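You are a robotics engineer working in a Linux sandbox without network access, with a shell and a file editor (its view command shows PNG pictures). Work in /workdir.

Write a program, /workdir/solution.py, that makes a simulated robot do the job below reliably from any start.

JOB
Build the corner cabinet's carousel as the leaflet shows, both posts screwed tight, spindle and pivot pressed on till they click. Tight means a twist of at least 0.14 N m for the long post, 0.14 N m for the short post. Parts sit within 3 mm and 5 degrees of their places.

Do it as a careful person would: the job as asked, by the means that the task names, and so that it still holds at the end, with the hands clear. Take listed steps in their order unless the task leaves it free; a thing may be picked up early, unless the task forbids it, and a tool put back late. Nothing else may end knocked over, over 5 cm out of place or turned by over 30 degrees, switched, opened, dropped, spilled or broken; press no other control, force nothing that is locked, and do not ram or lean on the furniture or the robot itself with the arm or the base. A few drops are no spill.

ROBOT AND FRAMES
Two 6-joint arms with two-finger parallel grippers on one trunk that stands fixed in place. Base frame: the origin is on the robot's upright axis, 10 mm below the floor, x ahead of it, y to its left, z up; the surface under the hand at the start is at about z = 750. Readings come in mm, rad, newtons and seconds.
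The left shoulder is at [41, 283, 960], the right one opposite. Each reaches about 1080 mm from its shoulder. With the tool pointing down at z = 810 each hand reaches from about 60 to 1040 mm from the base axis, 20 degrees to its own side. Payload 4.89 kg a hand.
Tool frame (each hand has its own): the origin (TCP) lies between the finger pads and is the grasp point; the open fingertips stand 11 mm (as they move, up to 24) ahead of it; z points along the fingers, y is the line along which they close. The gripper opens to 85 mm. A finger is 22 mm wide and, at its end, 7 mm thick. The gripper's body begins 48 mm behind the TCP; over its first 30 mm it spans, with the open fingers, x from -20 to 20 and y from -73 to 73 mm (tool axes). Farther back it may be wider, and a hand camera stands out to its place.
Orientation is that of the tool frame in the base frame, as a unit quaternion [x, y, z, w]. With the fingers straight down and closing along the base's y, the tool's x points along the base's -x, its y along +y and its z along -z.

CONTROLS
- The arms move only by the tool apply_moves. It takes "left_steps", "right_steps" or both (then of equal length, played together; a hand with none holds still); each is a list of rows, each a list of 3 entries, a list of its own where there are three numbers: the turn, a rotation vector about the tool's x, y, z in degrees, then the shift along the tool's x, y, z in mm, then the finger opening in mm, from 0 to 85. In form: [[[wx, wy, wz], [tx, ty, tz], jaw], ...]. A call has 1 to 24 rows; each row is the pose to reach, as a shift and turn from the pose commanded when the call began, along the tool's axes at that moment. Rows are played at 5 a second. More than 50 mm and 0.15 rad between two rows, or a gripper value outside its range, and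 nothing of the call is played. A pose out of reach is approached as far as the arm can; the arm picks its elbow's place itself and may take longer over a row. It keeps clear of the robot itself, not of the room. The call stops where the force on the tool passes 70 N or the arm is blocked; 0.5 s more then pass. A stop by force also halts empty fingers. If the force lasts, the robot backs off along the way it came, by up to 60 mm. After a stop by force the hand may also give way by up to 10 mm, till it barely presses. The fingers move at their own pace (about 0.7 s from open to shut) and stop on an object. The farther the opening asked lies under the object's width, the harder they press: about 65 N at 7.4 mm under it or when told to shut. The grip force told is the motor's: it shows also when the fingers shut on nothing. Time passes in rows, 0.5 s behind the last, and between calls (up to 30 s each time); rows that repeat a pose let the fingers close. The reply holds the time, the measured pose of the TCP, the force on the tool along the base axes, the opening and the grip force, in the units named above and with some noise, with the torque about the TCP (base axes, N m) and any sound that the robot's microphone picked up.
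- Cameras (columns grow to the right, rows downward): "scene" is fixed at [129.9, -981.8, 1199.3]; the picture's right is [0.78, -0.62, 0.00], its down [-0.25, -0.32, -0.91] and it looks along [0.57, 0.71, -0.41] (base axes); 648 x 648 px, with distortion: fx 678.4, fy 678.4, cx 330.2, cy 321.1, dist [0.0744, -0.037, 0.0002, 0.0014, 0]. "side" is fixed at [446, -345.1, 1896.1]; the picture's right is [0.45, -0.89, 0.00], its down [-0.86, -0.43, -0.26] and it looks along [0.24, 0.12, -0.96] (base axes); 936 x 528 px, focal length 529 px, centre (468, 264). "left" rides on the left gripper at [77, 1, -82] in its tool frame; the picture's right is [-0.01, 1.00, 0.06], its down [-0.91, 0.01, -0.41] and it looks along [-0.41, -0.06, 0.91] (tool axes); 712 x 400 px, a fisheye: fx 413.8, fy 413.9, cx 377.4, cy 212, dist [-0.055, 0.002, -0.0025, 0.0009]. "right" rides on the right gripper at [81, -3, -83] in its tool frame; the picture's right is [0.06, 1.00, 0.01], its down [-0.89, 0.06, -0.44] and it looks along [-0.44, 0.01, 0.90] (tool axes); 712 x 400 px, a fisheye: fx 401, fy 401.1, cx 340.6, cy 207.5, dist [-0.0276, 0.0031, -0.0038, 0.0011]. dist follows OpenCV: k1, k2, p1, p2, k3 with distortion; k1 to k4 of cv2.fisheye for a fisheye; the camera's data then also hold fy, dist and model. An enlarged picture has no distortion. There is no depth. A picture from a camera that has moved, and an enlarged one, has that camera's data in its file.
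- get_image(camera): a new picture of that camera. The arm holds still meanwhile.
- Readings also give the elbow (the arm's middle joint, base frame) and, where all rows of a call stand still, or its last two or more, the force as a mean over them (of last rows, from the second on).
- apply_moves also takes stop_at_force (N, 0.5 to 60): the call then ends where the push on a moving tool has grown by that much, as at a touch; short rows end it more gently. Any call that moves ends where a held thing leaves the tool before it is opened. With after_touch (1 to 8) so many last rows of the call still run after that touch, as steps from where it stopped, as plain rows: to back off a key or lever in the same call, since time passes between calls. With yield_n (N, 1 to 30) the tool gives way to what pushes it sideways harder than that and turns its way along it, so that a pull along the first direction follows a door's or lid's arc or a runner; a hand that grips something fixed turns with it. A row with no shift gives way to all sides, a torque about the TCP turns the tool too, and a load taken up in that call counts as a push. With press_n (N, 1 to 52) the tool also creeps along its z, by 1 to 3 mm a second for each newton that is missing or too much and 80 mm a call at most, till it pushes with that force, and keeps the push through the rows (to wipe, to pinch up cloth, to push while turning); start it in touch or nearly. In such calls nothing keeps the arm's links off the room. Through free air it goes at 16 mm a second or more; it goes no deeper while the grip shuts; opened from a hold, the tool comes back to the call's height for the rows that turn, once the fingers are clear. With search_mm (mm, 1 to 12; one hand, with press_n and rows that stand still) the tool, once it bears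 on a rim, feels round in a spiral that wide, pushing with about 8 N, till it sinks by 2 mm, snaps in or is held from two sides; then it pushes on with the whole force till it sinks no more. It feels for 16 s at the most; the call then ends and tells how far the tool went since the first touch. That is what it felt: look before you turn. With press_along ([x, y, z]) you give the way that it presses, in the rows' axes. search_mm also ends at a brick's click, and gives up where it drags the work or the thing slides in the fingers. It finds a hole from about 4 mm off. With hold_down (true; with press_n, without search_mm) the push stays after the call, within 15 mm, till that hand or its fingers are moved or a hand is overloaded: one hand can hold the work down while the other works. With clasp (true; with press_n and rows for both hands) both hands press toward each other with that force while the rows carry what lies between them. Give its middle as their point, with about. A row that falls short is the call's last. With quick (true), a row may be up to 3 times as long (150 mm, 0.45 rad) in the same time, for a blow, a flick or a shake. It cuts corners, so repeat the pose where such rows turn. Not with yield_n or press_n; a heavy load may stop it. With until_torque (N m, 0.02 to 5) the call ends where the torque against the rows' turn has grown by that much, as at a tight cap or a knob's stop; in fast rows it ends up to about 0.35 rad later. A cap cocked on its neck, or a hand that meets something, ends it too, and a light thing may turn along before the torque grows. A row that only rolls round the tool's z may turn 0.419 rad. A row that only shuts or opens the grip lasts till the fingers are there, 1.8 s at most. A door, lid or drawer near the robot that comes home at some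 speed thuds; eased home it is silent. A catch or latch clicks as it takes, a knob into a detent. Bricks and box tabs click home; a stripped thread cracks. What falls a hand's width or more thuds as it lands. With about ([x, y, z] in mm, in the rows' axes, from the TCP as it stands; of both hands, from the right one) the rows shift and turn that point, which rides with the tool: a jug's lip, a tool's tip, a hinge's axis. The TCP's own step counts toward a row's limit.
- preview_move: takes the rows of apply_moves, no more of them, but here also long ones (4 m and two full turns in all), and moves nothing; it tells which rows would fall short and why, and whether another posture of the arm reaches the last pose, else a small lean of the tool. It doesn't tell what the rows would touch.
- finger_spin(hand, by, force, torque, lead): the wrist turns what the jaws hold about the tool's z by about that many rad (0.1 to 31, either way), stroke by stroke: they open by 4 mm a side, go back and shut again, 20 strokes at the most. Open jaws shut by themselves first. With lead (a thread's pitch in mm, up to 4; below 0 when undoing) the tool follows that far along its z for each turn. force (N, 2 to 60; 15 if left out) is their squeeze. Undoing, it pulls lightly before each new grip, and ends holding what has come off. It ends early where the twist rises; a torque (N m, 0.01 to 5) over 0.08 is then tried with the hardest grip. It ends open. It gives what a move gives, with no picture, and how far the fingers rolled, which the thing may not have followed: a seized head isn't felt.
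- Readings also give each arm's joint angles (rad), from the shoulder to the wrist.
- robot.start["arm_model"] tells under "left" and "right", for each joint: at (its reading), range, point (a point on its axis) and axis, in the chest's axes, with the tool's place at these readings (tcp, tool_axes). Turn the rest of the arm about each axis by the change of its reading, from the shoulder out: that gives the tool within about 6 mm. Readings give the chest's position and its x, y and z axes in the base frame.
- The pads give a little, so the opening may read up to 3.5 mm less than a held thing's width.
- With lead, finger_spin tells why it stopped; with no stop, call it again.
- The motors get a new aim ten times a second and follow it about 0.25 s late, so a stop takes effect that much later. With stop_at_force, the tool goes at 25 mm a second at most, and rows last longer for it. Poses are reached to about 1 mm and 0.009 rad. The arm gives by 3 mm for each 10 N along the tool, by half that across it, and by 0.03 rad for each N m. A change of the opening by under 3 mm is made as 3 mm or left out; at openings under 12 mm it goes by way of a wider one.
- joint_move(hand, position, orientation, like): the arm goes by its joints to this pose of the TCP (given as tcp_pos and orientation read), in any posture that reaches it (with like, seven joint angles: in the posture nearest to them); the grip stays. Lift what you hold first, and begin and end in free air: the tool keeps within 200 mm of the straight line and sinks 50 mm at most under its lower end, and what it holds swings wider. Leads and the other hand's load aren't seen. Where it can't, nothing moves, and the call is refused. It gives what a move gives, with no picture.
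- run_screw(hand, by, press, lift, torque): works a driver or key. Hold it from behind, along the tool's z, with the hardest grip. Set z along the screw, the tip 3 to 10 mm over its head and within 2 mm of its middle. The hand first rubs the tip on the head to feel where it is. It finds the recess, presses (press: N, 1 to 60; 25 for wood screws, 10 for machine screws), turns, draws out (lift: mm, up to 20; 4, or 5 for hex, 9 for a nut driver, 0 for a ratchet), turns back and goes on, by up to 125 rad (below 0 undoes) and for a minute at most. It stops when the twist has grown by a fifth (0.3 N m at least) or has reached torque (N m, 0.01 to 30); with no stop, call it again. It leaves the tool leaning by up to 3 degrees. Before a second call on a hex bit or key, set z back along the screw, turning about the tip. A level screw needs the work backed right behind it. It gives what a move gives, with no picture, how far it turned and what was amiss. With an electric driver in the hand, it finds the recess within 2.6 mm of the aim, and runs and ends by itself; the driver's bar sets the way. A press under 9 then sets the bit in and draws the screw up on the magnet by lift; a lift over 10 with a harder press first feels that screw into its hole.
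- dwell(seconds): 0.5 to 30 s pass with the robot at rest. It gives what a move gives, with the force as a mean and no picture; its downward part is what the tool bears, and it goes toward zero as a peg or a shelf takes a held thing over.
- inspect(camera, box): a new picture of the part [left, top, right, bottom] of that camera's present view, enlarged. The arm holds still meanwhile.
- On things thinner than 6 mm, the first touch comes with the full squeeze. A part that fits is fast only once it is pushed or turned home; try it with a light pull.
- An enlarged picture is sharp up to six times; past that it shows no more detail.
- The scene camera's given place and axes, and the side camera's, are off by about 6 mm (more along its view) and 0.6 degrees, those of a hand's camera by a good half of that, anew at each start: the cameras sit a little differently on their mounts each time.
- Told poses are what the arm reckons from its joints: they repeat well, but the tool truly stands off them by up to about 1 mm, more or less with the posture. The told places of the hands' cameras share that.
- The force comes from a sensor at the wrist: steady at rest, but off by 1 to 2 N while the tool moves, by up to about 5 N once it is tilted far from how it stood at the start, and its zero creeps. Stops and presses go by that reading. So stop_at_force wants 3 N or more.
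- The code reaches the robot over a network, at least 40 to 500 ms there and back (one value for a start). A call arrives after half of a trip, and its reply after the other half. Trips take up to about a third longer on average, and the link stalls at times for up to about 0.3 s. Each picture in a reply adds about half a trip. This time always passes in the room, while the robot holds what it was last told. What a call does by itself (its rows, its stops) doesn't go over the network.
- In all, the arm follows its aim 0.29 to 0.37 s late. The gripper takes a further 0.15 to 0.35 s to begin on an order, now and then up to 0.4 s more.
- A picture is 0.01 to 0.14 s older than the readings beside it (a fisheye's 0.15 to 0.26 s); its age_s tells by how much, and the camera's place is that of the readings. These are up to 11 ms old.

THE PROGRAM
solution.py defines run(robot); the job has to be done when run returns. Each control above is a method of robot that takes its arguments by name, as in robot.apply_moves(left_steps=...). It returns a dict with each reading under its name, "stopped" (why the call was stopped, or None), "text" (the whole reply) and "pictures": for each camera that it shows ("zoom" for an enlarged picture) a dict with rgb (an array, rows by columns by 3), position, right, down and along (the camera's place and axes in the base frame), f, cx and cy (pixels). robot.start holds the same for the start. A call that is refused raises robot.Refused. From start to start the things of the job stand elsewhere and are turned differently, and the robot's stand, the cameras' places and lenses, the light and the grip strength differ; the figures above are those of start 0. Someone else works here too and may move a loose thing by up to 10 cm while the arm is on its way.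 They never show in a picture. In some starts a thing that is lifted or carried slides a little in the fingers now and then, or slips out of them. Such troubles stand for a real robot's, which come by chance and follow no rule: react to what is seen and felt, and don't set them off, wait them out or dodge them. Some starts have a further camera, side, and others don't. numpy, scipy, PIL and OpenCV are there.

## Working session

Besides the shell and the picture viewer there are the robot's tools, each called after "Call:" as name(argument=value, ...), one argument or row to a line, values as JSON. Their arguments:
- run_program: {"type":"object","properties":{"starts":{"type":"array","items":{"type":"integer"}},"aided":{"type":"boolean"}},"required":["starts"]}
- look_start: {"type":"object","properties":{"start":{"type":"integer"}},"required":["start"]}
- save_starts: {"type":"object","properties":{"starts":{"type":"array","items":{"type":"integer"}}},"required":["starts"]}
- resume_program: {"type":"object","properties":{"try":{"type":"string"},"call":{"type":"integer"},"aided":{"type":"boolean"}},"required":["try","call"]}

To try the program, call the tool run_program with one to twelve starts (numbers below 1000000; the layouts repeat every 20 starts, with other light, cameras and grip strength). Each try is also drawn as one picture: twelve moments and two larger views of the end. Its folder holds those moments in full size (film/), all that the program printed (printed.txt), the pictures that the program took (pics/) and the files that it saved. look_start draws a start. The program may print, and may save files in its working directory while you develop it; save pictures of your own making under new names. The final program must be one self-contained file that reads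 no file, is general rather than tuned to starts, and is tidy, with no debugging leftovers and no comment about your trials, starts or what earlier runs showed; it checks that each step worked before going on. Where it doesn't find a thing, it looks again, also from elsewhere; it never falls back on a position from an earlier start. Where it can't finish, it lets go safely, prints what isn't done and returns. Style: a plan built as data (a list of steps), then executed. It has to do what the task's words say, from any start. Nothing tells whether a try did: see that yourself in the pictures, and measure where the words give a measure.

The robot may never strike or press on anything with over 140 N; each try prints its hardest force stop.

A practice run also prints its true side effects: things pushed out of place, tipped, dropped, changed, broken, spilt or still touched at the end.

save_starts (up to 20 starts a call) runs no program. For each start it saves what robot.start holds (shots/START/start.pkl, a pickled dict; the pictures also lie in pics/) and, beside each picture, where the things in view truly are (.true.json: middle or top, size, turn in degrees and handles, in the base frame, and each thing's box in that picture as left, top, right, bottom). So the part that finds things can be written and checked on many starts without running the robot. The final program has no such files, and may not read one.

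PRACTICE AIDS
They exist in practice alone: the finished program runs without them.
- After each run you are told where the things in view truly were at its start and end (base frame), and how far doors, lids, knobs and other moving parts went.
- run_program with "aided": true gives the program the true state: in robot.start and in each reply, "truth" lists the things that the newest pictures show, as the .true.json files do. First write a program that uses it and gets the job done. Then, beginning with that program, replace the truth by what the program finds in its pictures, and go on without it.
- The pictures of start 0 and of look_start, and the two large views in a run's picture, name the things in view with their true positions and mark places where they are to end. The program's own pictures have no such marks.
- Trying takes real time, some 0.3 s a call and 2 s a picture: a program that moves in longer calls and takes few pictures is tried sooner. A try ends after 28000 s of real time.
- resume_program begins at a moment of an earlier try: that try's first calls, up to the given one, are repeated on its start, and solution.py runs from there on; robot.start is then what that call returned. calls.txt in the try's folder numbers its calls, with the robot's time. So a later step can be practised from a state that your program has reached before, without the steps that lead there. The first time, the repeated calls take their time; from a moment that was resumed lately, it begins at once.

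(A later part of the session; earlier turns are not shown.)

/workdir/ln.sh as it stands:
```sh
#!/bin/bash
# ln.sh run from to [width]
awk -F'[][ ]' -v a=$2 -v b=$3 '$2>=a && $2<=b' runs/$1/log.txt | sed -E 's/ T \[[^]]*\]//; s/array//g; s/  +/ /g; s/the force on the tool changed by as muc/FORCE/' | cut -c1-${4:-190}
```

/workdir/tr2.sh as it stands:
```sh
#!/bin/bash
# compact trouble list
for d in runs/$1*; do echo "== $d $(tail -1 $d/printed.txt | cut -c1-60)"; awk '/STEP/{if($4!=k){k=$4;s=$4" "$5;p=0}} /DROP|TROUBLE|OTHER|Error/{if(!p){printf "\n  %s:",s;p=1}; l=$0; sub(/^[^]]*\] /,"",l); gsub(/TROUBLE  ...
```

Call:
run_program(
  starts=[120,121,122,123,124,125,126,127,128,129],
  aided=true,
)

```text
start 120: the program ran to its end; ended at 1707 s after 692 calls; force stops 0; side effects: none; picture: runs/024_start120/film.png
truly, at the start (base frame, mm): carousel base middle [647.0, -164.0, 771.0], turned 101.0 degrees; thrust bearing middle [809.0, 144.0, 775.0], turned 42.0 degrees; carousel shelf middle [611.0, 96.0, 769.0], turned -79.0 degrees; shelf divider middle [825.0, -18.0, 779.0], turned 171.0 degrees; shelf divider middle [831.0, 16.0, 779.0], turned 171.0 degrees; shelf divider middle [836.0, 51.0, 779.0], turned 171.0 degrees; shelf divider middle [841.0, 86.0, 779.0], turned 171.0 degrees; lock ring middle [878.0, 135.0, 776.0], turned 173.0 degrees; spacer sleeve middle [831.0, 262.0, 800.0], turned 54.0 degrees; thrust bearing middle [839.0, -430.0, 775.0], turned 7.0 degrees; carousel shelf middle [626.0, -502.0, 769.0], turned -17.0 degrees; shelf divider middle [851.0, -251.0, 779.0], turned -168.0 degrees; shelf divider middle [858.0, -285.0, 779.0], turned -168.0 degrees; shelf divider middle [866.0, -320.0, 779.0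], turned -168.0 degrees; shelf divider middle [873.0, -355.0, 779.0], turned -168.0 degrees; lock ring middle [909.0, -399.0, 776.0], turned 111.0 degrees
truly, at the end (base frame, mm): carousel base middle [649.0, -165.0, 771.0], turned 97.0 degrees; thrust bearing middle [649.0, -165.0, 784.0], turned 22.0 degrees; carousel shelf middle [649.0, -166.0, 808.0], turned -80.0 degrees; shelf divider middle [663.0, -239.0, 968.0], turned 101.0 degrees; shelf divider middle [635.0, -91.0, 968.0], turned 101.0 degrees; shelf divider middle [723.0, -152.0, 817.0], turned 10.0 degrees; shelf divider middle [636.0, -90.0, 817.0], turned 100.0 degrees; lock ring middle [649.0, -165.0, 983.0], turned 157.0 degrees; spacer sleeve middle [650.0, -165.0, 884.0], turned 19.0 degrees; thrust bearing middle [649.0, -165.0, 935.0], turned 33.0 degrees; carousel shelf middle [648.0, -165.0, 958.0], turned 101.0 degrees; shelf divider middle [574.0, -179.0, 817.0], turned -170.0 degrees; shelf divider middle [663.0, -240.0, 817.0], turned -80.0 degrees; shelf divider middle [722.0, -151.0, 968.0], turned -169.0 degrees; shelf divider middle [575.0, -179.0, 968.0], turned -170.0 degrees; lock ring middle [649.0, -165.0, 832.0], turned -163.0 degrees
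The carousel is built.

start 121: the program ran to its end; ended at 1303 s after 388 calls; force stops 0; side effects: none; picture: runs/024_start121/film.png
truly, at the start (base frame, mm): carousel base middle [578.0, -119.0, 755.0], turned -56.0 degrees; thrust bearing middle [794.0, 215.0, 759.0], turned -138.0 degrees; carousel shelf middle [531.0, 188.0, 752.0], turned 85.0 degrees; shelf divider middle [854.0, 55.0, 762.0], turned -172.0 degrees; shelf divider middle [849.0, 92.0, 762.0], turned -172.0 degrees; shelf divider middle [843.0, 129.0, 762.0], turned -172.0 degrees; shelf divider middle [838.0, 166.0, 762.0], turned -172.0 degrees; lock ring middle [886.0, 219.0, 760.0], turned -110.0 degrees; spacer sleeve middle [717.0, 198.0, 781.0], turned -104.0 degrees; thrust bearing middle [898.0, -301.0, 759.0], turned 179.0 degrees; carousel shelf middle [645.0, -399.0, 752.0], turned -62.0 degrees; shelf divider middle [900.0, -126.0, 762.0], turned -170.0 degrees; shelf divider middle [907.0, -163.0, 762.0], turned -170.0 degrees; shelf divider middle [914.0, -199.0, 762.0], turned -170.0 degrees; shelf divider middle [920.0, -236.0, 762.0], turned -170.0 degrees; lock ring middle [982.0, -290.0, 760.0], turned -3.0 degrees
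truly, at the end (base frame, mm): carousel base middle [612.0, -127.0, 755.0], turned -57.0 degrees; thrust bearing middle [612.0, -126.0, 768.0], turned -72.0 degrees; carousel shelf middle [613.0, -127.0, 793.0], turned 146.0 degrees; shelf divider middle [854.0, 55.0, 762.0], turned -172.0 degrees; shelf divider middle [849.0, 92.0, 762.0], turned -172.0 degrees; shelf divider middle [843.0, 129.0, 762.0], turned -172.0 degrees; shelf divider middle [838.0, 166.0, 762.0], turned -172.0 degrees; lock ring middle [886.0, 219.0, 760.0], turned -110.0 degrees; spacer sleeve middle [717.0, 198.0, 781.0], turned -104.0 degrees; thrust bearing middle [898.0, -301.0, 759.0], turned 179.0 degrees; carousel shelf middle [645.0, -399.0, 752.0], turned -62.0 degrees; shelf divider middle [900.0, -126.0, 762.0], turned -170.0 degrees; shelf divider middle [907.0, -163.0, 762.0], turned -170.0 degrees; shelf divider middle [914.0, -199.0, 762.0], turned -170.0 degrees; shelf divider middle [920.0, -236.0, 762.0], turned -170.0 degrees; lock ring middle [982.0, -290.0, 760.0], turned -3.0 degrees
Stopped: the long post is not where it was. Not fitted: shelf, divider, divider, divider, divider, lock ring, sleeve, short post, bearing, shelf, divider, divider, divider, divider, lock ring, spindle, pivot.

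start 122: the program ran to its end; ended at 1628 s after 710 calls; force stops 0; side effects: none; picture: runs/024_start122/film.png
truly, at the start (base frame, mm): carousel base middle [581.0, -82.0, 760.0], turned 102.0 degrees; thrust bearing middle [669.0, 197.0, 764.0], turned -41.0 degrees; carousel shelf middle [473.0, 191.0, 757.0], turned 169.0 degrees; shelf divider middle [791.0, 68.0, 768.0], turned -154.0 degrees; shelf divider middle [775.0, 101.0, 768.0], turned -154.0 degrees; shelf divider middle [758.0, 134.0, 768.0], turned -154.0 degrees; shelf divider middle [742.0, 167.0, 768.0], turned -154.0 degrees; lock ring middle [727.0, 245.0, 765.0], turned 78.0 degrees; spacer sleeve middle [627.0, 311.0, 791.0], turned -35.0 degrees; thrust bearing middle [822.0, -310.0, 764.0], turned 159.0 degrees; carousel shelf middle [592.0, -356.0, 757.0], turned -153.0 degrees; shelf divider middle [828.0, -115.0, 768.0], turned -168.0 degrees; shelf divider middle [836.0, -151.0, 768.0], turned -168.0 degrees; shelf divider middle [843.0, -187.0, 768.0], turned -168.0 degrees; shelf divider middle [851.0, -224.0, 768.0], turned -168.0 degrees; lock ring middle [903.0, -262.0, 765.0], turned -148.0 degrees
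truly, at the end (base frame, mm): carousel base middle [581.0, -83.0, 760.0], turned 101.0 degrees; thrust bearing middle [582.0, -82.0, 774.0], turned -59.0 degrees; carousel shelf middle [582.0, -83.0, 798.0], turned 101.0 degrees; shelf divider middle [659.0, -69.0, 966.0], turned -169.0 degrees; shelf divider middle [567.0, -6.0, 966.0], turned 101.0 degrees; shelf divider middle [659.0, -68.0, 808.0], turned 11.0 degrees; shelf divider middle [567.0, -6.0, 808.0], turned 101.0 degrees; lock ring middle [581.0, -82.0, 824.0], turned 13.0 degrees; spacer sleeve middle [582.0, -83.0, 878.0], turned -70.0 degrees; thrust bearing middle [582.0, -83.0, 932.0], turned -174.0 degrees; carousel shelf middle [582.0, -83.0, 956.0], turned -79.0 degrees; shelf divider middle [596.0, -161.0, 966.0], turned -80.0 degrees; shelf divider middle [505.0, -98.0, 966.0], turned -169.0 degrees; shelf divider middle [596.0, -159.0, 808.0], turned -80.0 degrees; shelf divider middle [504.0, -97.0, 808.0], turned -170.0 degrees; lock ring middle [581.0, -83.0, 982.0], turned -101.0 degrees
The carousel is built.

start 123: the program ran to its end; ended at 1712 s after 646 calls; force stops 0; side effects: none; picture: runs/024_start123/film.png
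truly, at the start (base frame, mm): carousel base middle [616.0, -167.0, 760.0], turned -56.0 degrees; thrust bearing middle [737.0, 173.0, 764.0], turned -80.0 degrees; carousel shelf middle [482.0, 159.0, 757.0], turned -94.0 degrees; shelf divider middle [773.0, -14.0, 768.0], turned 177.0 degrees; shelf divider middle [775.0, 23.0, 768.0], turned 177.0 degrees; shelf divider middle [777.0, 60.0, 768.0], turned 177.0 degrees; shelf divider middle [779.0, 97.0, 768.0], turned 177.0 degrees; lock ring middle [812.0, 146.0, 765.0], turned -47.0 degrees; spacer sleeve middle [750.0, 278.0, 790.0], turned 0.0 degrees; thrust bearing middle [879.0, -384.0, 764.0], turned 10.0 degrees; carousel shelf middle [619.0, -529.0, 757.0], turned -50.0 degrees; shelf divider middle [822.0, -231.0, 768.0], turned -149.0 degrees; shelf divider middle [841.0, -263.0, 768.0], turned -149.0 degrees; shelf divider middle [860.0, -294.0, 768.0], turned -149.0 degrees; shelf divider middle [879.0, -326.0, 768.0], turned -149.0 degrees; lock ring middle [947.0, -382.0, 765.0], turned -93.0 degrees
truly, at the end (base frame, mm): carousel base middle [617.0, -166.0, 760.0], turned -56.0 degrees; thrust bearing middle [617.0, -166.0, 773.0], turned -106.0 degrees; carousel shelf middle [617.0, -167.0, 798.0], turned -56.0 degrees; shelf divider middle [553.0, -210.0, 965.0], turned -146.0 degrees; shelf divider middle [573.0, -100.0, 965.0], turned 124.0 degrees; shelf divider middle [683.0, -122.0, 808.0], turned 34.0 degrees; shelf divider middle [573.0, -102.0, 808.0], turned 124.0 degrees; lock ring middle [617.0, -166.0, 981.0], turned -58.0 degrees; spacer sleeve middle [618.0, -167.0, 877.0], turned -41.0 degrees; thrust bearing middle [618.0, -167.0, 931.0], turned 89.0 degrees; carousel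 shelf middle [617.0, -166.0, 955.0], turned -56.0 degrees; shelf divider middle [552.0, -212.0, 808.0], turned -146.0 degrees; shelf divider middle [661.0, -231.0, 808.0], turned -56.0 degrees; shelf divider middle [683.0, -122.0, 965.0], turned -146.0 degrees; shelf divider middle [661.0, -231.0, 965.0], turned 124.0 degrees; lock ring middle [617.0, -167.0, 823.0], turned -73.0 degrees
Stopped: no clear way for the right arm. Not fitted: spindle, pivot.

start 124: the program ran to its end; ended at 1969 s after 736 calls; force stops 0; side effects: none; picture: runs/024_start124/film.png
truly, at the start (base frame, mm): carousel base middle [572.0, -64.0, 764.0], turned 177.0 degrees; thrust bearing middle [797.0, 184.0, 768.0], turned 77.0 degrees; carousel shelf middle [561.0, 268.0, 761.0], turned -171.0 degrees; shelf divider middle [798.0, -6.0, 772.0], turned 170.0 degrees; shelf divider middle [805.0, 29.0, 772.0], turned 170.0 degrees; shelf divider middle [811.0, 64.0, 772.0], turned 170.0 degrees; shelf divider middle [818.0, 99.0, 772.0], turned 170.0 degrees; lock ring middle [864.0, 172.0, 769.0], turned 7.0 degrees; spacer sleeve middle [812.0, 276.0, 793.0], turned 129.0 degrees; thrust bearing middle [727.0, -399.0, 768.0], turned 72.0 degrees; carousel shelf middle [508.0, -395.0, 761.0], turned -142.0 degrees; shelf divider middle [794.0, -225.0, 772.0], turned 175.0 degrees; shelf divider middle [791.0, -260.0, 772.0], turned 175.0 degrees; shelf divider middle [787.0, -296.0, 772.0], turned 175.0 degrees; shelf divider middle [784.0, -331.0, 772.0], turned 175.0 degrees; lock ring middle [805.0, -404.0, 769.0], turned 116.0 degrees
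truly, at the end (base frame, mm): carousel base middle [572.0, -64.0, 764.0], turned 177.0 degrees; thrust bearing middle [571.0, -64.0, 929.0], turned 61.0 degrees; carousel shelf middle [572.0, -63.0, 952.0], turned 178.0 degrees; shelf divider middle [569.0, -139.0, 962.0], turned -92.0 degrees; shelf divider middle [575.0, 13.0, 962.0], turned 87.0 degrees; shelf divider middle [496.0, -60.0, 810.0], turned 177.0 degrees; shelf divider middle [576.0, 12.0, 810.0], turned 87.0 degrees; lock ring middle [572.0, -64.0, 977.0], turned -26.0 degrees; spacer sleeve middle [571.0, -64.0, 877.0], turned 99.0 degrees; thrust bearing middle [571.0, -63.0, 777.0], turned 99.0 degrees; carousel shelf middle [572.0, -64.0, 801.0], turned -3.0 degrees; shelf divider middle [647.0, -67.0, 962.0], turned 178.0 degrees; shelf divider middle [497.0, -60.0, 962.0], turned 178.0 degrees; shelf divider middle [568.0, -140.0, 810.0], turned -93.0 degrees; shelf divider middle [646.0, -68.0, 810.0], turned -3.0 degrees; lock ring middle [571.0, -64.0, 825.0], turned 129.0 degrees
The carousel is built.

start 125: the program ran to its end; ended at 1832 s after 673 calls; force stops 0; side effects: none; picture: runs/024_start125/film.png
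truly, at the start (base frame, mm): carousel base middle [565.0, 27.0, 757.0], turned 162.0 degrees; thrust bearing middle [781.0, 296.0, 761.0], turned -65.0 degrees; carousel shelf middle [561.0, 324.0, 754.0], turned -74.0 degrees; shelf divider middle [851.0, 139.0, 765.0], turned -172.0 degrees; shelf divider middle [846.0, 176.0, 765.0], turned -172.0 degrees; shelf divider middle [841.0, 214.0, 765.0], turned -172.0 degrees; shelf divider middle [836.0, 251.0, 765.0], turned -172.0 degrees; lock ring middle [857.0, 326.0, 762.0], turned 106.0 degrees; spacer sleeve middle [771.0, 426.0, 788.0], turned 23.0 degrees; thrust bearing middle [890.0, -223.0, 761.0], turned 61.0 degrees; carousel shelf middle [622.0, -289.0, 754.0], turned -77.0 degrees; shelf divider middle [866.0, -54.0, 765.0], turned -162.0 degrees; shelf divider middle [878.0, -90.0, 765.0], turned -162.0 degrees; shelf divider middle [890.0, -126.0, 765.0], turned -162.0 degrees; shelf divider middle [902.0, -161.0, 765.0], turned -162.0 degrees; lock ring middle [958.0, -227.0, 762.0], turned -53.0 degrees
truly, at the end (base frame, mm): carousel base middle [565.0, 28.0, 757.0], turned 159.0 degrees; thrust bearing middle [565.0, 28.0, 771.0], turned -99.0 degrees; carousel shelf middle [565.0, 27.0, 796.0], turned -109.0 degrees; shelf divider middle [488.0, 53.0, 966.0], turned 162.0 degrees; shelf divider middle [589.0, 105.0, 966.0], turned 72.0 degrees; shelf divider middle [489.0, 53.0, 806.0], turned 161.0 degrees; shelf divider middle [591.0, 103.0, 806.0], turned 71.0 degrees; lock ring middle [565.0, 28.0, 821.0], turned 57.0 degrees; spacer sleeve middle [565.0, 28.0, 877.0], turned -10.0 degrees; thrust bearing middle [565.0, 27.0, 931.0], turned 88.0 degrees; carousel shelf middle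 [564.0, 28.0, 956.0], turned -18.0 degrees; shelf divider middle [540.0, -48.0, 966.0], turned -108.0 degrees; shelf divider middle [641.0, 3.0, 966.0], turned 162.0 degrees; shelf divider middle [641.0, 1.0, 806.0], turned -19.0 degrees; shelf divider middle [539.0, -49.0, 806.0], turned -109.0 degrees; lock ring middle [565.0, 27.0, 982.0], turned -72.0 degrees
The carousel is built.

start 126: the program ran to its end; ended at 1563 s after 670 calls; force stops 0; side effects: none; picture: runs/024_start126/film.png
truly, at the start (base frame, mm): carousel base middle [448.0, -227.0, 760.0], turned 78.0 degrees; thrust bearing middle [674.0, 63.0, 763.0], turned -118.0 degrees; carousel shelf middle [450.0, 131.0, 757.0], turned 35.0 degrees; shelf divider middle [684.0, -120.0, 767.0], turned 170.0 degrees; shelf divider middle [690.0, -86.0, 767.0], turned 170.0 degrees; shelf divider middle [696.0, -51.0, 767.0], turned 170.0 degrees; shelf divider middle [702.0, -16.0, 767.0], turned 170.0 degrees; lock ring middle [755.0, 45.0, 764.0], turned 64.0 degrees; spacer sleeve middle [695.0, 157.0, 788.0], turned 6.0 degrees; thrust bearing middle [625.0, -486.0, 763.0], turned -175.0 degrees; carousel shelf middle [364.0, -588.0, 757.0], turned -170.0 degrees; shelf divider middle [698.0, -340.0, 767.0], turned 171.0 degrees; shelf divider middle [692.0, -375.0, 767.0], turned 171.0 degrees; shelf divider middle [687.0, -410.0, 767.0], turned 171.0 degrees; shelf divider middle [682.0, -444.0, 767.0], turned 171.0 degrees; lock ring middle [721.0, -516.0, 764.0], turned 65.0 degrees
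truly, at the end (base frame, mm): carousel base middle [449.0, -227.0, 760.0], turned 76.0 degrees; thrust bearing middle [449.0, -226.0, 922.0], turned -155.0 degrees; carousel shelf middle [449.0, -227.0, 945.0], turned -12.0 degrees; shelf divider middle [464.0, -155.0, 954.0], turned -102.0 degrees; shelf divider middle [375.0, -212.0, 954.0], turned 168.0 degrees; shelf divider middle [521.0, -242.0, 954.0], turned 168.0 degrees; shelf divider middle [434.0, -301.0, 954.0], turned -102.0 degrees; lock ring middle [449.0, -226.0, 969.0], turned 37.0 degrees; spacer sleeve middle [449.0, -226.0, 871.0], turned -36.0 degrees; thrust bearing middle [448.0, -227.0, 773.0], turned 172.0 degrees; carousel shelf middle [449.0, -227.0, 796.0], turned -101.0 degrees; shelf divider middle [436.0, -300.0, 805.0], turned -101.0 degrees; shelf divider middle [523.0, -240.0, 805.0], turned -11.0 degrees; shelf divider middle [377.0, -213.0, 805.0], turned 169.0 degrees; shelf divider middle [463.0, -154.0, 805.0], turned 79.0 degrees; lock ring middle [449.0, -226.0, 820.0], turned 33.0 degrees
The carousel is built.

start 127: the program ran to its end; ended at 1709 s after 669 calls; force stops 0; side effects: none; picture: runs/024_start127/film.png
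truly, at the start (base frame, mm): carousel base middle [462.0, -170.0, 760.0], turned -76.0 degrees; thrust bearing middle [711.0, 92.0, 764.0], turned 159.0 degrees; carousel shelf middle [484.0, 157.0, 757.0], turned -172.0 degrees; shelf divider middle [780.0, -70.0, 767.0], turned -173.0 degrees; shelf divider middle [776.0, -33.0, 767.0], turned -173.0 degrees; shelf divider middle [772.0, 5.0, 767.0], turned -173.0 degrees; shelf divider middle [767.0, 42.0, 767.0], turned -173.0 degrees; lock ring middle [781.0, 131.0, 765.0], turned -166.0 degrees; spacer sleeve middle [707.0, 219.0, 790.0], turned 78.0 degrees; thrust bearing middle [721.0, -443.0, 764.0], turned -159.0 degrees; carousel shelf middle [458.0, -566.0, 757.0], turned -136.0 degrees; shelf divider middle [738.0, -260.0, 767.0], turned -172.0 degrees; shelf divider middle [743.0, -297.0, 767.0], turned -172.0 degrees; shelf divider middle [748.0, -335.0, 767.0], turned -172.0 degrees; shelf divider middle [753.0, -372.0, 767.0], turned -172.0 degrees; lock ring middle [793.0, -431.0, 765.0], turned 6.0 degrees
truly, at the end (base frame, mm): carousel base middle [462.0, -169.0, 760.0], turned -77.0 degrees; thrust bearing middle [462.0, -169.0, 934.0], turned 127.0 degrees; carousel shelf middle [462.0, -170.0, 959.0], turned -168.0 degrees; shelf divider middle [384.0, -187.0, 969.0], turned -168.0 degrees; shelf divider middle [479.0, -248.0, 969.0], turned 102.0 degrees; shelf divider middle [542.0, -150.0, 808.0], turned 14.0 degrees; shelf divider middle [443.0, -92.0, 808.0], turned 104.0 degrees; lock ring middle [462.0, -169.0, 985.0], turned 163.0 degrees; spacer sleeve middle [462.0, -169.0, 880.0], turned 30.0 degrees; thrust bearing middle [462.0, -170.0, 773.0], turned -145.0 degrees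; carousel shelf middle [463.0, -170.0, 798.0], turned -76.0 degrees; shelf divider middle [540.0, -153.0, 969.0], turned -168.0 degrees; shelf divider middle [483.0, -248.0, 808.0], turned -76.0 degrees; shelf divider middle [385.0, -190.0, 808.0], turned -166.0 degrees; shelf divider middle [446.0, -92.0, 969.0], turned -78.0 degrees; lock ring middle [462.0, -169.0, 824.0], turned 34.0 degrees
The carousel is built.

start 128: the program ran to its end; ended at 1654 s after 689 calls; force stops 0; side effects: none; picture: runs/024_start128/film.png
truly, at the start (base frame, mm): carousel base middle [581.0, -240.0, 765.0], turned -94.0 degrees; thrust bearing middle [867.0, -39.0, 768.0], turned -15.0 degrees; carousel shelf middle [630.0, 47.0, 762.0], turned 60.0 degrees; shelf divider middle [852.0, -216.0, 772.0], turned 166.0 degrees; shelf divider middle [861.0, -180.0, 772.0], turned 166.0 degrees; shelf divider middle [869.0, -144.0, 772.0], turned 166.0 degrees; shelf divider middle [878.0, -108.0, 772.0], turned 166.0 degrees; lock ring middle [939.0, -64.0, 769.0], turned -63.0 degrees; spacer sleeve middle [882.0, 76.0, 795.0], turned -137.0 degrees; thrust bearing middle [703.0, -604.0, 769.0], turned -39.0 degrees; carousel shelf middle [448.0, -584.0, 762.0], turned 96.0 degrees; shelf divider middle [792.0, -425.0, 772.0], turned 169.0 degrees; shelf divider middle [785.0, -461.0, 772.0], turned 169.0 degrees; shelf divider middle [777.0, -497.0, 772.0], turned 169.0 degrees; shelf divider middle [770.0, -534.0, 772.0], turned 169.0 degrees; lock ring middle [794.0, -593.0, 769.0], turned 1.0 degrees
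truly, at the end (base frame, mm): carousel base middle [580.0, -240.0, 765.0], turned -94.0 degrees; thrust bearing middle [580.0, -239.0, 936.0], turned -64.0 degrees; carousel shelf middle [580.0, -240.0, 961.0], turned -4.0 degrees; shelf divider middle [585.0, -162.0, 971.0], turned -94.0 degrees; shelf divider middle [501.0, -235.0, 971.0], turned 176.0 degrees; shelf divider middle [659.0, -246.0, 971.0], turned 176.0 degrees; shelf divider middle [574.0, -320.0, 971.0], turned -94.0 degrees; lock ring middle [580.0, -240.0, 986.0], turned -112.0 degrees; spacer sleeve middle [580.0, -240.0, 883.0], turned -171.0 degrees; thrust bearing middle [579.0, -240.0, 778.0], turned -13.0 degrees; carousel shelf middle [580.0, -240.0, 803.0], turned -94.0 degrees; shelf divider middle [575.0, -319.0, 812.0], turned -94.0 degrees; shelf divider middle [659.0, -245.0, 812.0], turned 176.0 degrees; shelf divider middle [502.0, -235.0, 812.0], turned 176.0 degrees; shelf divider middle [585.0, -161.0, 812.0], turned 86.0 degrees; lock ring middle [579.0, -240.0, 828.0], turned 57.0 degrees
The carousel is built.

start 129: the program ran to its end; ended at 1697 s after 672 calls; force stops 0; side effects: none; picture: runs/024_start129/film.png
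truly, at the start (base frame, mm): carousel base middle [508.0, -249.0, 765.0], turned -114.0 degrees; thrust bearing middle [812.0, -19.0, 769.0], turned 137.0 degrees; carousel shelf middle [599.0, 14.0, 762.0], turned -110.0 degrees; shelf divider middle [842.0, -171.0, 772.0], turned -5.0 degrees; shelf divider middle [845.0, -135.0, 772.0], turned 175.0 degrees; shelf divider middle [848.0, -99.0, 772.0], turned 175.0 degrees; shelf divider middle [851.0, -63.0, 772.0], turned 175.0 degrees; lock ring middle [885.0, -6.0, 770.0], turned 48.0 degrees; spacer sleeve middle [827.0, 114.0, 794.0], turned 93.0 degrees; thrust bearing middle [721.0, -545.0, 769.0], turned -70.0 degrees; carousel shelf middle [445.0, -569.0, 762.0], turned 27.0 degrees; shelf divider middle [767.0, -390.0, 772.0], turned 174.0 degrees; shelf divider middle [764.0, -426.0, 772.0], turned 174.0 degrees; shelf divider middle [760.0, -462.0, 772.0], turned 174.0 degrees; shelf divider middle [756.0, -498.0, 772.0], turned 174.0 degrees; lock ring middle [798.0, -551.0, 770.0], turned 173.0 degrees
truly, at the end (base frame, mm): carousel base middle [508.0, -248.0, 765.0], turned -116.0 degrees; thrust bearing middle [509.0, -248.0, 932.0], turned -171.0 degrees; carousel shelf middle [509.0, -249.0, 955.0], turned -114.0 degrees; shelf divider middle [539.0, -179.0, 965.0], turned 66.0 degrees; shelf divider middle [439.0, -218.0, 965.0], turned 156.0 degrees; shelf divider middle [579.0, -280.0, 965.0], turned 156.0 degrees; shelf divider middle [478.0, -318.0, 965.0], turned -114.0 degrees; lock ring middle [508.0, -248.0, 980.0], turned 39.0 degrees; spacer sleeve middle [508.0, -248.0, 880.0], turned 54.0 degrees; thrust bearing middle [508.0, -248.0, 778.0], turned -92.0 degrees;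 carousel shelf middle [508.0, -249.0, 802.0], turned 66.0 degrees; shelf divider middle [477.0, -318.0, 811.0], turned -115.0 degrees; shelf divider middle [578.0, -280.0, 811.0], turned -24.0 degrees; shelf divider middle [438.0, -217.0, 811.0], turned 156.0 degrees; shelf divider middle [540.0, -178.0, 811.0], turned 66.0 degrees; lock ring middle [508.0, -248.0, 826.0], turned 149.0 degrees
The carousel is built.
```

```bash
cd /workdir; ./tr2.sh 024 | cut -c1-420
```

```text
== runs/024_start120 The carousel is built.
  17 spindle: [614] miss;
== runs/024_start121 Stopped: the long post is not where it was. Not fitted: shel
  2 shelf: [205] shelf doesn't sit in its place; [221] miss; [297] no shelf was found; [301] miss; [310] miss; [319] miss; [328] miss; [337] miss; [346] miss; [355] miss; [364] miss; [373] miss; [382] miss;
== runs/024_start122 The carousel is built.
  14 divider: [571] divider doesn't sit in its place; [583] no clear way for the left arm;
== runs/024_start123 Stopped: no clear way for the right arm. Not fitted: spindle
  17 spindle: [618] no clear way for the right arm; [620] no clear way for the right arm; [622] no clear way for the right arm; [624] no clear way for the right arm; [626] no clear way for the right arm; [628] no clear way for the right arm; [630] no clear way for the right arm; [632] no clear way for the right arm; [634] no clear way for the right arm; [636] no clear way for the right arm; [638] no clear way for the
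== runs/024_start124 The carousel is built.
  11 shelf: [508] shelf doesn't go in; [515] OTHER shelf [0.82] d [-0.3 -0.8 0.4] r [-1.7 -1.4 -0.1] err ;
  15 divider: [611] miss;
== runs/024_start125 The carousel is built.

== runs/024_start126 The carousel is built.

== runs/024_start127 The carousel is built.

== runs/024_start128 The carousel is built.

== runs/024_start129 The carousel is built.
```

```bash
cd /workdir && ./ln.sh 024_start121 176 226 190
```

```text
[177 438] l 7 [ 560.27 -62.15 1023.59] [-65.8 36.3 0.1] F [ 0.3 -0.6 -0.3] o 59.3 0.1 
[178 438] PIN long post [0.77 0.72] [ 577.9 -118.5 763.8] d [-0.2 0.1 0.3] r [ 0. -0. 0.] 
[179 442] l 10 [ 510.72 220.61 1019.64] [-41.7 0. -0.1] F [ 0.7 0. -0.5] o 59.3 0.0 
[181 446] l 12 [342.32 187.88 947.04] [ 3.6 35.7 0.1] F [1. 0.6 0. ] o 59.3 0.1 
[182 446] PIN shelf [0.8 0.85] [530.7 187.8 731.8] d [0. 0.1 0. ] r [-0. 0. -0.] err [-0.3 -0.2 -0.5] yaw -0.2 tilt 0
[182 446] GRASP left roll -47 tilt 40 o 59 0.5s
[183 458] l 2 [342.42 187.88 947.14] [ 3.6 35.7 0.1] F [ 1. 0.7 -0.1] o 59.3 0.0 
[184 462] l 17 [510.78 211.1 794.75] [-50. 40.2 -0.1] F [ 1. -0.3 -0.8] o 59.3 0.6 
[185 462] PIN shelf [0.75] [530.8 187.7 731.8] d [ 0.1 -0.1 0. ] r [ 0. -0. 0.] err [-0.2 -0.3 -0.5] yaw -0.2 tilt 0
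[186 465] l 8 {'stop_at_force': 6} [527.79 192.3 763.96] [-50. 40.1 -0.1] F [ 0.6 0. -0.9] o 59.3 0.2 
[187 467] l 2 [527.69 192.2 765.16] [-50.6 40.1 -0. ] F [ 1.2 -0.6 1.9] o 47.2 23.3 
[188 468] l 3 [527.69 192.3 774.46] [-50.4 40.1 -0.1] F [ 0.8 0.2 -3.7] o 47.2 22.9 
[189 470] l 2 [527.89 192.2 784.86] [-50.4 40.2 -0.2] F [ 0.7 0. -2.1] o 46.4 88.7 
[190 475] l 20 [ 572.75 -117.54 1011.24] [-11.3 40. 0. ] F [ 0.8 0.8 -2.8] o 46.4 88.7 
[191 475] HELD shelf [0.14, 0.65] d [ -0.3 -0.3 -18.8] r [0.2 0.1 0.6] err [-2.4 0.6 0.7] yaw 0.6 tilt 0 SLID
[192 477] l 1 [ 573.05 -116.44 1008.44] [-11.6 40.4 -0.2] F [ 0.3 0.6 -3.1] o 46.4 88.7 
[193 483] l 24 {'stop_at_force': 8} [ 572.35 -116.54 979.44] [-11.6 40.3 -0.2] F [-0.8 0.6 -3.3] o 46.4 88.3 FORCE 
[194 483] HELD shelf [0.69, 0.44] d [-0.2 -0. 0.4] r [-0. 0.1 -0.1] err [-2.8 0.4 0.3] yaw 1.1 tilt 0 
[195 485] l 1 [ 572.65 -116.54 982.54] [-11.6 40.1 -0.2] F [ 0.8 0.5 -3.3] o 46.4 88.8 
[196 487] l 24 {'stop_at_force': 8} [ 573.55 -116.34 980.64] [-11.6 39.9 -0.3] F [-1.4 0.3 -1.9] o 46.4 88.6 FORCE 
[197 488] l 1 [ 574.85 -116.24 982.54] [-11.5 40.3 -0.1] F [ 1.3 0.9 -2.7] o 46.4 88.6 
[198 493] l 24 {'stop_at_force': 8} [ 573.04 -116.94 888.74] [-11.4 40.7 0.1] F [ 0.2 0.5 -2.8] o 46.4 88.5 
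[199 498] l 20 {'stop_at_force': 8} [ 573.94 -116.74 826.64] [-11.3 40.7 0.1] F [ 1.4 0.2 -0.1] o 46.4 88.4 FORCE 
[200 500] l 2 [ 573.94 -116.74 826.54] [-11.3 40.7 0.1] F [ 1.2 0.9 -0.5] o 56.2 0.7 
[201 501] l 3 [ 548.15 -111.64 856.44] [-11.3 40.7 0.1] F [ 1.5 0.4 -0.8] o 56.2 0.0 
[202 504] l 7 [ 547.3 -93.76 1061.64] [-20.8 0.1 -0.2] F [ 0.9 -0.2 -0.7] o 56.2 0.1 
[204 507] l 6 [406.57 -40.86 988.22] [-20.9 36.2 -0.2] F [ 2. -0.1 -0.6] o 56.2 0.0 
[205 507] PIN shelf [0.78 0.84] [ 582. -118.7 773.3] d [ 4.1 -0.3 -0.4] r [-0. -0. -0.4] err [0. 0.3 0. ] yaw -0.2 tilt 0
[205 507] TROUBLE the shelf doesn't sit in its place
[205 507] STEP 2 shelf cpu 170
[206 532] l 19 [ 390.22 524.63 1131.93] [40.4 0. -0.3] F [ 1.1 -0.4 -0.6] o 56.2 0.0 
[207 536] r 16 [ 574.58 -103.75 1040.27] [17.1 0.1 0.2] F [ 0. -0.2 0.6] o 85.0 0.1 
[209 539] r 6 [ 509.22 -124.97 1018.04] [17.2 36. 0.3] F [-0.1 -0.2 0.1] o 85.0 0.0 
[210 539] PIN long post [0.86 0.74] [ 581.7 -118.4 763.4] d [ 3.8 0. -0.4] r [ 0. 0. -0.] 
[211 542] r 6 [ 521.98 -112.95 1058.87] [17.2 -0.2 0.2] F [-0.1 0. -0.3] o 85.0 0.0 
[213 545] r 6 [ 383.41 -155.77 974.94] [17.2 35.9 0.2] F [ 0.2 -0.4 0. ] o 85.0 0.0 
[214 545] PIN shelf [0.84 0.86] [ 582.1 -118.5 773.4] d [0. 0.2 0.1] r [-0. 0. 0.] err [0.1 0.5 0.1] yaw -0.2 tilt 0
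[215 567] r 2 [ 383.41 -155.67 975.04] [17.3 36.1 -0. ] F [ 0.2 -0.2 0.5] o 0.0 76.9 
[216 570] r 11 [ 630.61 -164.36 841.47] [11.9 -0.1 -0.1] F [ 0.4 -0.1 1. ] o 0.0 77.6 
[217 574] r 13 {'stop_at_force': 4} [ 630.51 -164.76 799.97] [11.9 0. 0.1] F [0.1 0.7 2.5] o 0.0 87.1 FORCE 
[218 574] r 1 [ 630.51 -164.66 799.27] [12. -0.1 0.1] F [-1. 0.1 8. ] o 0.0 86.7 
[219 580] r 24 {'stop_at_force': 12} [ 722.42 -159.06 797.47] [11.9 -0.1 0.1] F [-3.4 0.8 3.2] o 0.0 86.8 
[220 581] r 2 {'stop_at_force': 12} [ 729.62 -158.86 797.07] [11.9 -0.2 0.1] F [-3.1 0.3 1.9] o 0.0 86.4 
[221 583] r 5 [ 730.72 -159.26 836.87] [11.9 0. -0.1] F [ 0.2 -0.1 -0.3] o 0.0 76.9 
[221 583] TROUBLE the shelf is not where it was
[222 585] r 2 [ 730.72 -159.26 837.07] [11.9 0. -0.1] F [ 0.1 -0.2 0. ] o 85.0 0.1 
[223 589] r 13 [ 578.89 -89.14 1121.72] [ 17. -15. -0.1] F [ 0.3 -0.4 0. ] o 85.0 0.0 
[225 592] r 9 [ 390.34 -147.15 1066.81] [17.1 18. -0.1] F [ 0.1 -0.1 1.3] o 85.0 0.0 
[226 592] STOCK shelf [] next 0.35 102s []
```

```bash
cd /workdir && ./ln.sh 024_start123 598 622 190;  ./ln.sh 024_start123 638 650 190
```

```text
[598 1627] r 2 [ 813.43 -437.33 763.12] [-67.4 -0.1 0. ] F [0.2 0.2 1. ] o 22.0 36.8 
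[599 1628] r 3 [ 813.63 -437.43 772.71] [-67.4 -0.2 -0.1] F [ 0.5 0.5 -0.1] o 22.0 36.4 
[600 1630] r 2 [ 813.53 -437.13 782.92] [-67.4 -0.1 0. ] F [ 0.6 0.4 -0.4] o 22.0 36.2 
[601 1634] r 18 [ 613.82 -526.44 788.11] [-29.9 -0.3 0.2] F [0.4 0.3 0.6] o 22.0 37.0 
[602 1637] r 9 {'stop_at_force': 6} [ 614.12 -526.54 763.31] [-29.9 -0.3 0.2] F [0.7 0.1 0.9] o 22.0 37.7 
[603 1639] r 2 [ 614.12 -526.54 763.31] [-29.9 -0.3 0.2] F [0.9 0.1 1. ] o 31.6 0.0 
[604 1640] r 3 [ 614.22 -526.44 804.11] [-29.9 -0.3 0.2] F [ 0.7 0.6 -0.2] o 31.6 0.1 
[605 1642] r 3 [ 645.22 -531.73 867.82] [-24.6 -0.2 -0.2] F [ 0.2 0.4 -0.3] o 31.6 0.1 
[607 1645] r 6 [ 577.01 -500.23 859.43] [-24.6 36. -0.1] F [-0.2 1.6 0.8] o 31.6 0.1 
[608 1645] PIN spindle [0.68 0.83] [ 640.5 -542.1 748.8] d [-0.5 -0.7 0.3] r [0. 0. 0.3] 
[608 1645] PIN spindle [0.38 0.5 ] [ 593.2 -515. 748.8] d [-4. 1.1 0.3] r [-0. -0. 0.2] 
[608 1645] GRASP right roll -5 tilt 45 o 33 0.9s
[609 1650] r 2 [ 577.21 -500.43 859.33] [-24.6 36. -0.1] F [-0.3 1.4 1.1] o 34.4 0.0 
[610 1651] r 3 [ 581.3 -508.63 792.04] [-29.5 45.2 -0. ] F [-0.8 2.6 0.8] o 34.4 0.1 
[611 1651] PIN spindle [0.94] [ 640.5 -542.2 748.8] d [-0. -0.1 0. ] r [ 0. 0. -0.2] 
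[612 1655] r 8 {'stop_at_force': 6} [ 605.3 -521.93 763.94] [-29.5 45.2 -0. ] F [-1. 2.7 0.6] o 34.4 0.0 
[613 1657] r 2 [ 605.2 -521.93 764.04] [-29.5 45.2 -0. ] F [-1.1 2.5 0.6] o 22.4 36.6 
[614 1658] r 3 [ 605.3 -522.23 773.84] [-29.5 45.2 -0. ] F [-1.3 2.4 -0.3] o 22.4 36.4 
[615 1660] r 2 [ 605.5 -522.03 784.24] [-29.5 45.2 -0. ] F [-0.5 2.1 -0.2] o 22.4 36.6 
[616 1666] r 24 [ 666.33 -217.52 1089.28] [-45.9 -44.9 0.2] F [ 1.8 -0.7 0. ] o 22.4 37.1 
[617 1667] r 1 [ 666.33 -217.72 1089.18] [-45.9 -44.8 0.2] F [ 1.6 -0.8 0.4] o 22.4 36.8 
[618 1667] TROUBLE no clear way for the right arm
[618 1667] STEP 17 spindle cpu 328
[619 1669] r 2 [ 666.33 -217.72 1089.18] [-45.9 -44.8 0.2] F [ 1.7 -0.9 -0.1] o 22.4 36.6 
[620 1669] TROUBLE no clear way for the right arm
[620 1669] STEP 17 spindle cpu 329
[621 1672] r 2 [ 665.43 -217.42 1088.28] [-46. -44.7 0.2] F [ 1.7 -0.9 0.1] o 22.4 37.0 
[622 1672] TROUBLE no clear way for the right arm
[622 1672] STEP 17 spindle cpu 329
[638 1692] TROUBLE no clear way for the right arm
[638 1692] STEP 17 spindle cpu 330
[639 1694] r 2 [ 665.63 -217.12 1089.48] [-45.5 -44.8 0.2] F [ 1.6 -0.6 -0.2] o 22.4 36.6 
[640 1694] TROUBLE no clear way for the right arm
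[641 1701] r 24 [ 605.6 -522.83 788.64] [-29.5 45.4 -0.1] F [-0.2 2.2 0.9] o 22.4 36.1 
[642 1702] r 1 [ 605.5 -522.93 788.94] [-29.5 45.3 -0.1] F [-0.5 2.2 0.7] o 22.4 36.2 
[643 1705] r 9 {'stop_at_force': 6} [ 605.2 -522.63 764.04] [-29.5 45.4 -0.1] F [-0.9 2.7 2. ] o 22.4 37.5 
[644 1706] r 2 [ 605.2 -522.63 764.04] [-29.5 45.4 -0.1] F [-0.9 2.6 1. ] o 31.6 0.1 
[645 1708] r 3 [ 580.7 -508.33 791.94] [-29.5 45.4 -0.1] F [-0.4 2.4 0.5] o 31.6 0.0 
[646 1712] r 17 [ 389.81 -525.04 1137.42] [-40.2 0.2 0.1] F [0.5 0.5 0.9] o 31.6 0.1 
```

```bash
cd /workdir && ./ln.sh 024_start122 556 612 170 | grep -vE "^\[[0-9]* [0-9]*\] [lr] [0-9]* \[.* o (1[0-9]|85)\.[0-9] 0\.[0-9] $"
```

```text
[556 1297] r 3 [ 836.29 -151.37 805.24] [11.5 -0.1 0.2] F [0. 0.3 0.9] o 3.8 28.6 
[557 1298] r 4 [ 836.19 -151.47 835.44] [11.5 -0.1 0.2] F [0.6 0.1 0.8] o 3.8 28.9 
[558 1304] r 20 [ 527.02 -139.28 1061.34] [46.3 -0.1 0.2] F [1.5 0. 1.5] o 3.8 28.8 
[560 1308] r 12 [ 503.55 -98.19 1061.64] [11.5 -0.5 0.1] F [0.4 0. 0.8] o 3.8 29.0 
[561 1308] PIN shelf [0.75 0.76] [581.5 -83. 937.1] d [ 0.9 -0.6 0.4] r [-0. 0. 0.1] err [ 0.5 -1. 0.7] yaw -0.6 tilt 0
[562 1308] HELD divider [0.83, 0.85] d [-0. 1. 0.] r [0.8 0.1 0.8] err [ 0.2 0.6 -0.9] yaw 0.1 tilt 0 
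[563 1320] r 2 [ 504.15 -98.59 1040.24] [10.9 -0.3 -0.6] F [0.6 0.4 1.3] o 3.8 29.3 
[564 1325] r 24 {'stop_at_force': 4} [ 504.65 -98.49 1012.64] [10.7 -0.3 -0.5] F [-0.3 1.1 2.1] o 3.8 28.8 
[565 1329] r 15 {'stop_at_force': 4} [504.75 -98.59 995.34] [10.6 -0.3 -0.5] F [1. 1.1 1.8] o 3.8 29.6 
[571 1336] PIN divider [0.8 0.95] [506.8 -98.2 937.6] d [ 2.5 0.4 -2.7] r [ 0. -0. -0.7] err [ 2.8 0.8 -2. ] yaw -0.3 tilt 0
[571 1336] TROUBLE the divider doesn't sit in its place
[571 1336] STEP 14 divider cpu 281
[575 1344] PIN divider [0.92 0.95] [504.2 -98.9 938.8] d [-2.7 -0.7 1.2] r [-0. 0. 0.] err [ 0.2 0.1 -0.8] yaw -0.3 tilt 0
[575 1344] GRASP right roll -12 tilt 12 o 15 0.1s
[578 1349] PIN divider [0.96] [504.4 -99. 938.9] d [ 0.3 -0.1 0.1] r [-0. -0. -0.1] err [ 0.4 0. -0.7] yaw -0.4 tilt 0
[579 1352] r 9 {'stop_at_force': 6} [502.07 -99.38 994.62] [10.8 12. -0.1] F [1.1 0.3 1.5] o 14.7 0.1 
[580 1354] r 2 [502.17 -99.38 994.12] [10.8 12. -0.1] F [1. 0.1 1.9] o 3.8 28.9 
[581 1356] r 3 [ 501.97 -99.38 1003.62] [10.8 12. -0.1] F [0.4 0.7 0.6] o 3.8 29.4 
[582 1357] r 5 [ 501.77 -99.48 1043.82] [10.8 12. -0.1] F [0.6 0.8 0.7] o 3.8 29.3 
[583 1361] r 13 [ 537.99 39.52 1147.94] [ 8.8 8.3 -45.6] F [-0.1 0.7 -0.5] o 3.8 29.3 
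[583 1361] TROUBLE no clear way for the left arm
[583 1361] STEP 14 divider cpu 284
[584 1363] r 9 [ 507.79 -50.59 1063.76] [-23.3 12. -0.1] F [0.7 1. 1.2] o 3.8 28.4 
[586 1367] r 12 [ 502.47 -99.08 1063.82] [11.3 12. 0. ] F [1. 0.7 1.8] o 3.8 29.2 
[587 1367] PIN shelf [0.81 0.86] [581.3 -83.9 937. ] d [-0.2 -0.9 -0.1] r [ 0. 0. -0.6] err [-0.7 -0.9 0.6] yaw -0.1 tilt 0
[588 1367] HELD divider [0.71, 0.72] d [ 0.3 0.4 -1.4] r [-0.1 0. 0.3] err [ 0.8 -0.1 -2.5] yaw 0.5 tilt 0 
[589 1378] r 2 [ 501.17 -99.58 1042.52] [10.7 12. 0.1] F [0.9 0.9 1.6] o 3.8 29.3 
[590 1384] r 24 {'stop_at_force': 4} [ 502.07 -99.98 1015.12] [10.5 12. 0.1] F [0.7 1.3 1.6] o 3.8 28.7 
[591 1388] r 15 {'stop_at_force': 4} [501.67 -99.28 997.82] [10.4 12. 0.1] F [0.7 0.4 1.4] o 3.8 29.6 
[597 1395] PIN divider [0.89 0.89] [505. -98.8 939.8] d [ 1. -0.1 -0.4] r [-0. -0. -0.3] err [-0. -0.8 0.2] yaw -0.4 tilt 0
[597 1395] STEP 15 divider cpu 294
[601 1408] PIN divider [0.87 0.93] [ 828.2 -114.9 742.1] d [-0.5 0.2 0.4] r [-0. -0. -0.] err [0.2 0.1 0.5] yaw -0.7 tilt 0
[601 1408] GRASP right roll -1 tilt -0 o 15 0.1s
[604 1413] PIN divider [0.95] [ 828.4 -115.1 742. ] d [ 0.1 -0.2 -0.1] r [-0. 0. 0.2] err [ 0.4 -0.1 0.4] yaw -0.5 tilt 0
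[605 1416] r 9 {'stop_at_force': 6} [ 828.5 -114.98 795.84] [11.5 -0. 0.1] F [0.4 0.3 1.3] o 14.7 0.0 
[606 1418] r 2 [ 828.5 -114.98 795.64] [11.5 -0. 0.1] F [0.3 0.2 1.7] o 3.8 28.7 
[607 1419] r 3 [ 828.5 -115.08 805.54] [11.5 -0. 0.1] F [0.4 0.5 0.4] o 3.8 28.9 
[608 1420] r 3 [ 828.1 -115.08 825.84] [11.5 -0. 0.1] F [ 1. -0.1 0.5] o 3.8 29.4 
[609 1426] r 20 [ 531.62 -144.48 1061.24] [50.9 0.1 -0.1] F [0.7 0.2 1.4] o 3.8 29.3 
[611 1430] r 14 [ 596.2 -160.98 1061.34] [100.9 -0.2 0. ] F [0.1 0.3 1.8] o 3.8 29.4 
[612 1430] PIN shelf [0.8 0.76] [581.8 -84. 936.8] d [ 0.5 -0.2 -0.2] r [ 0. 0. -0.3] err [ 0.8 -1. 0.4] yaw -0.4 tilt 0
```

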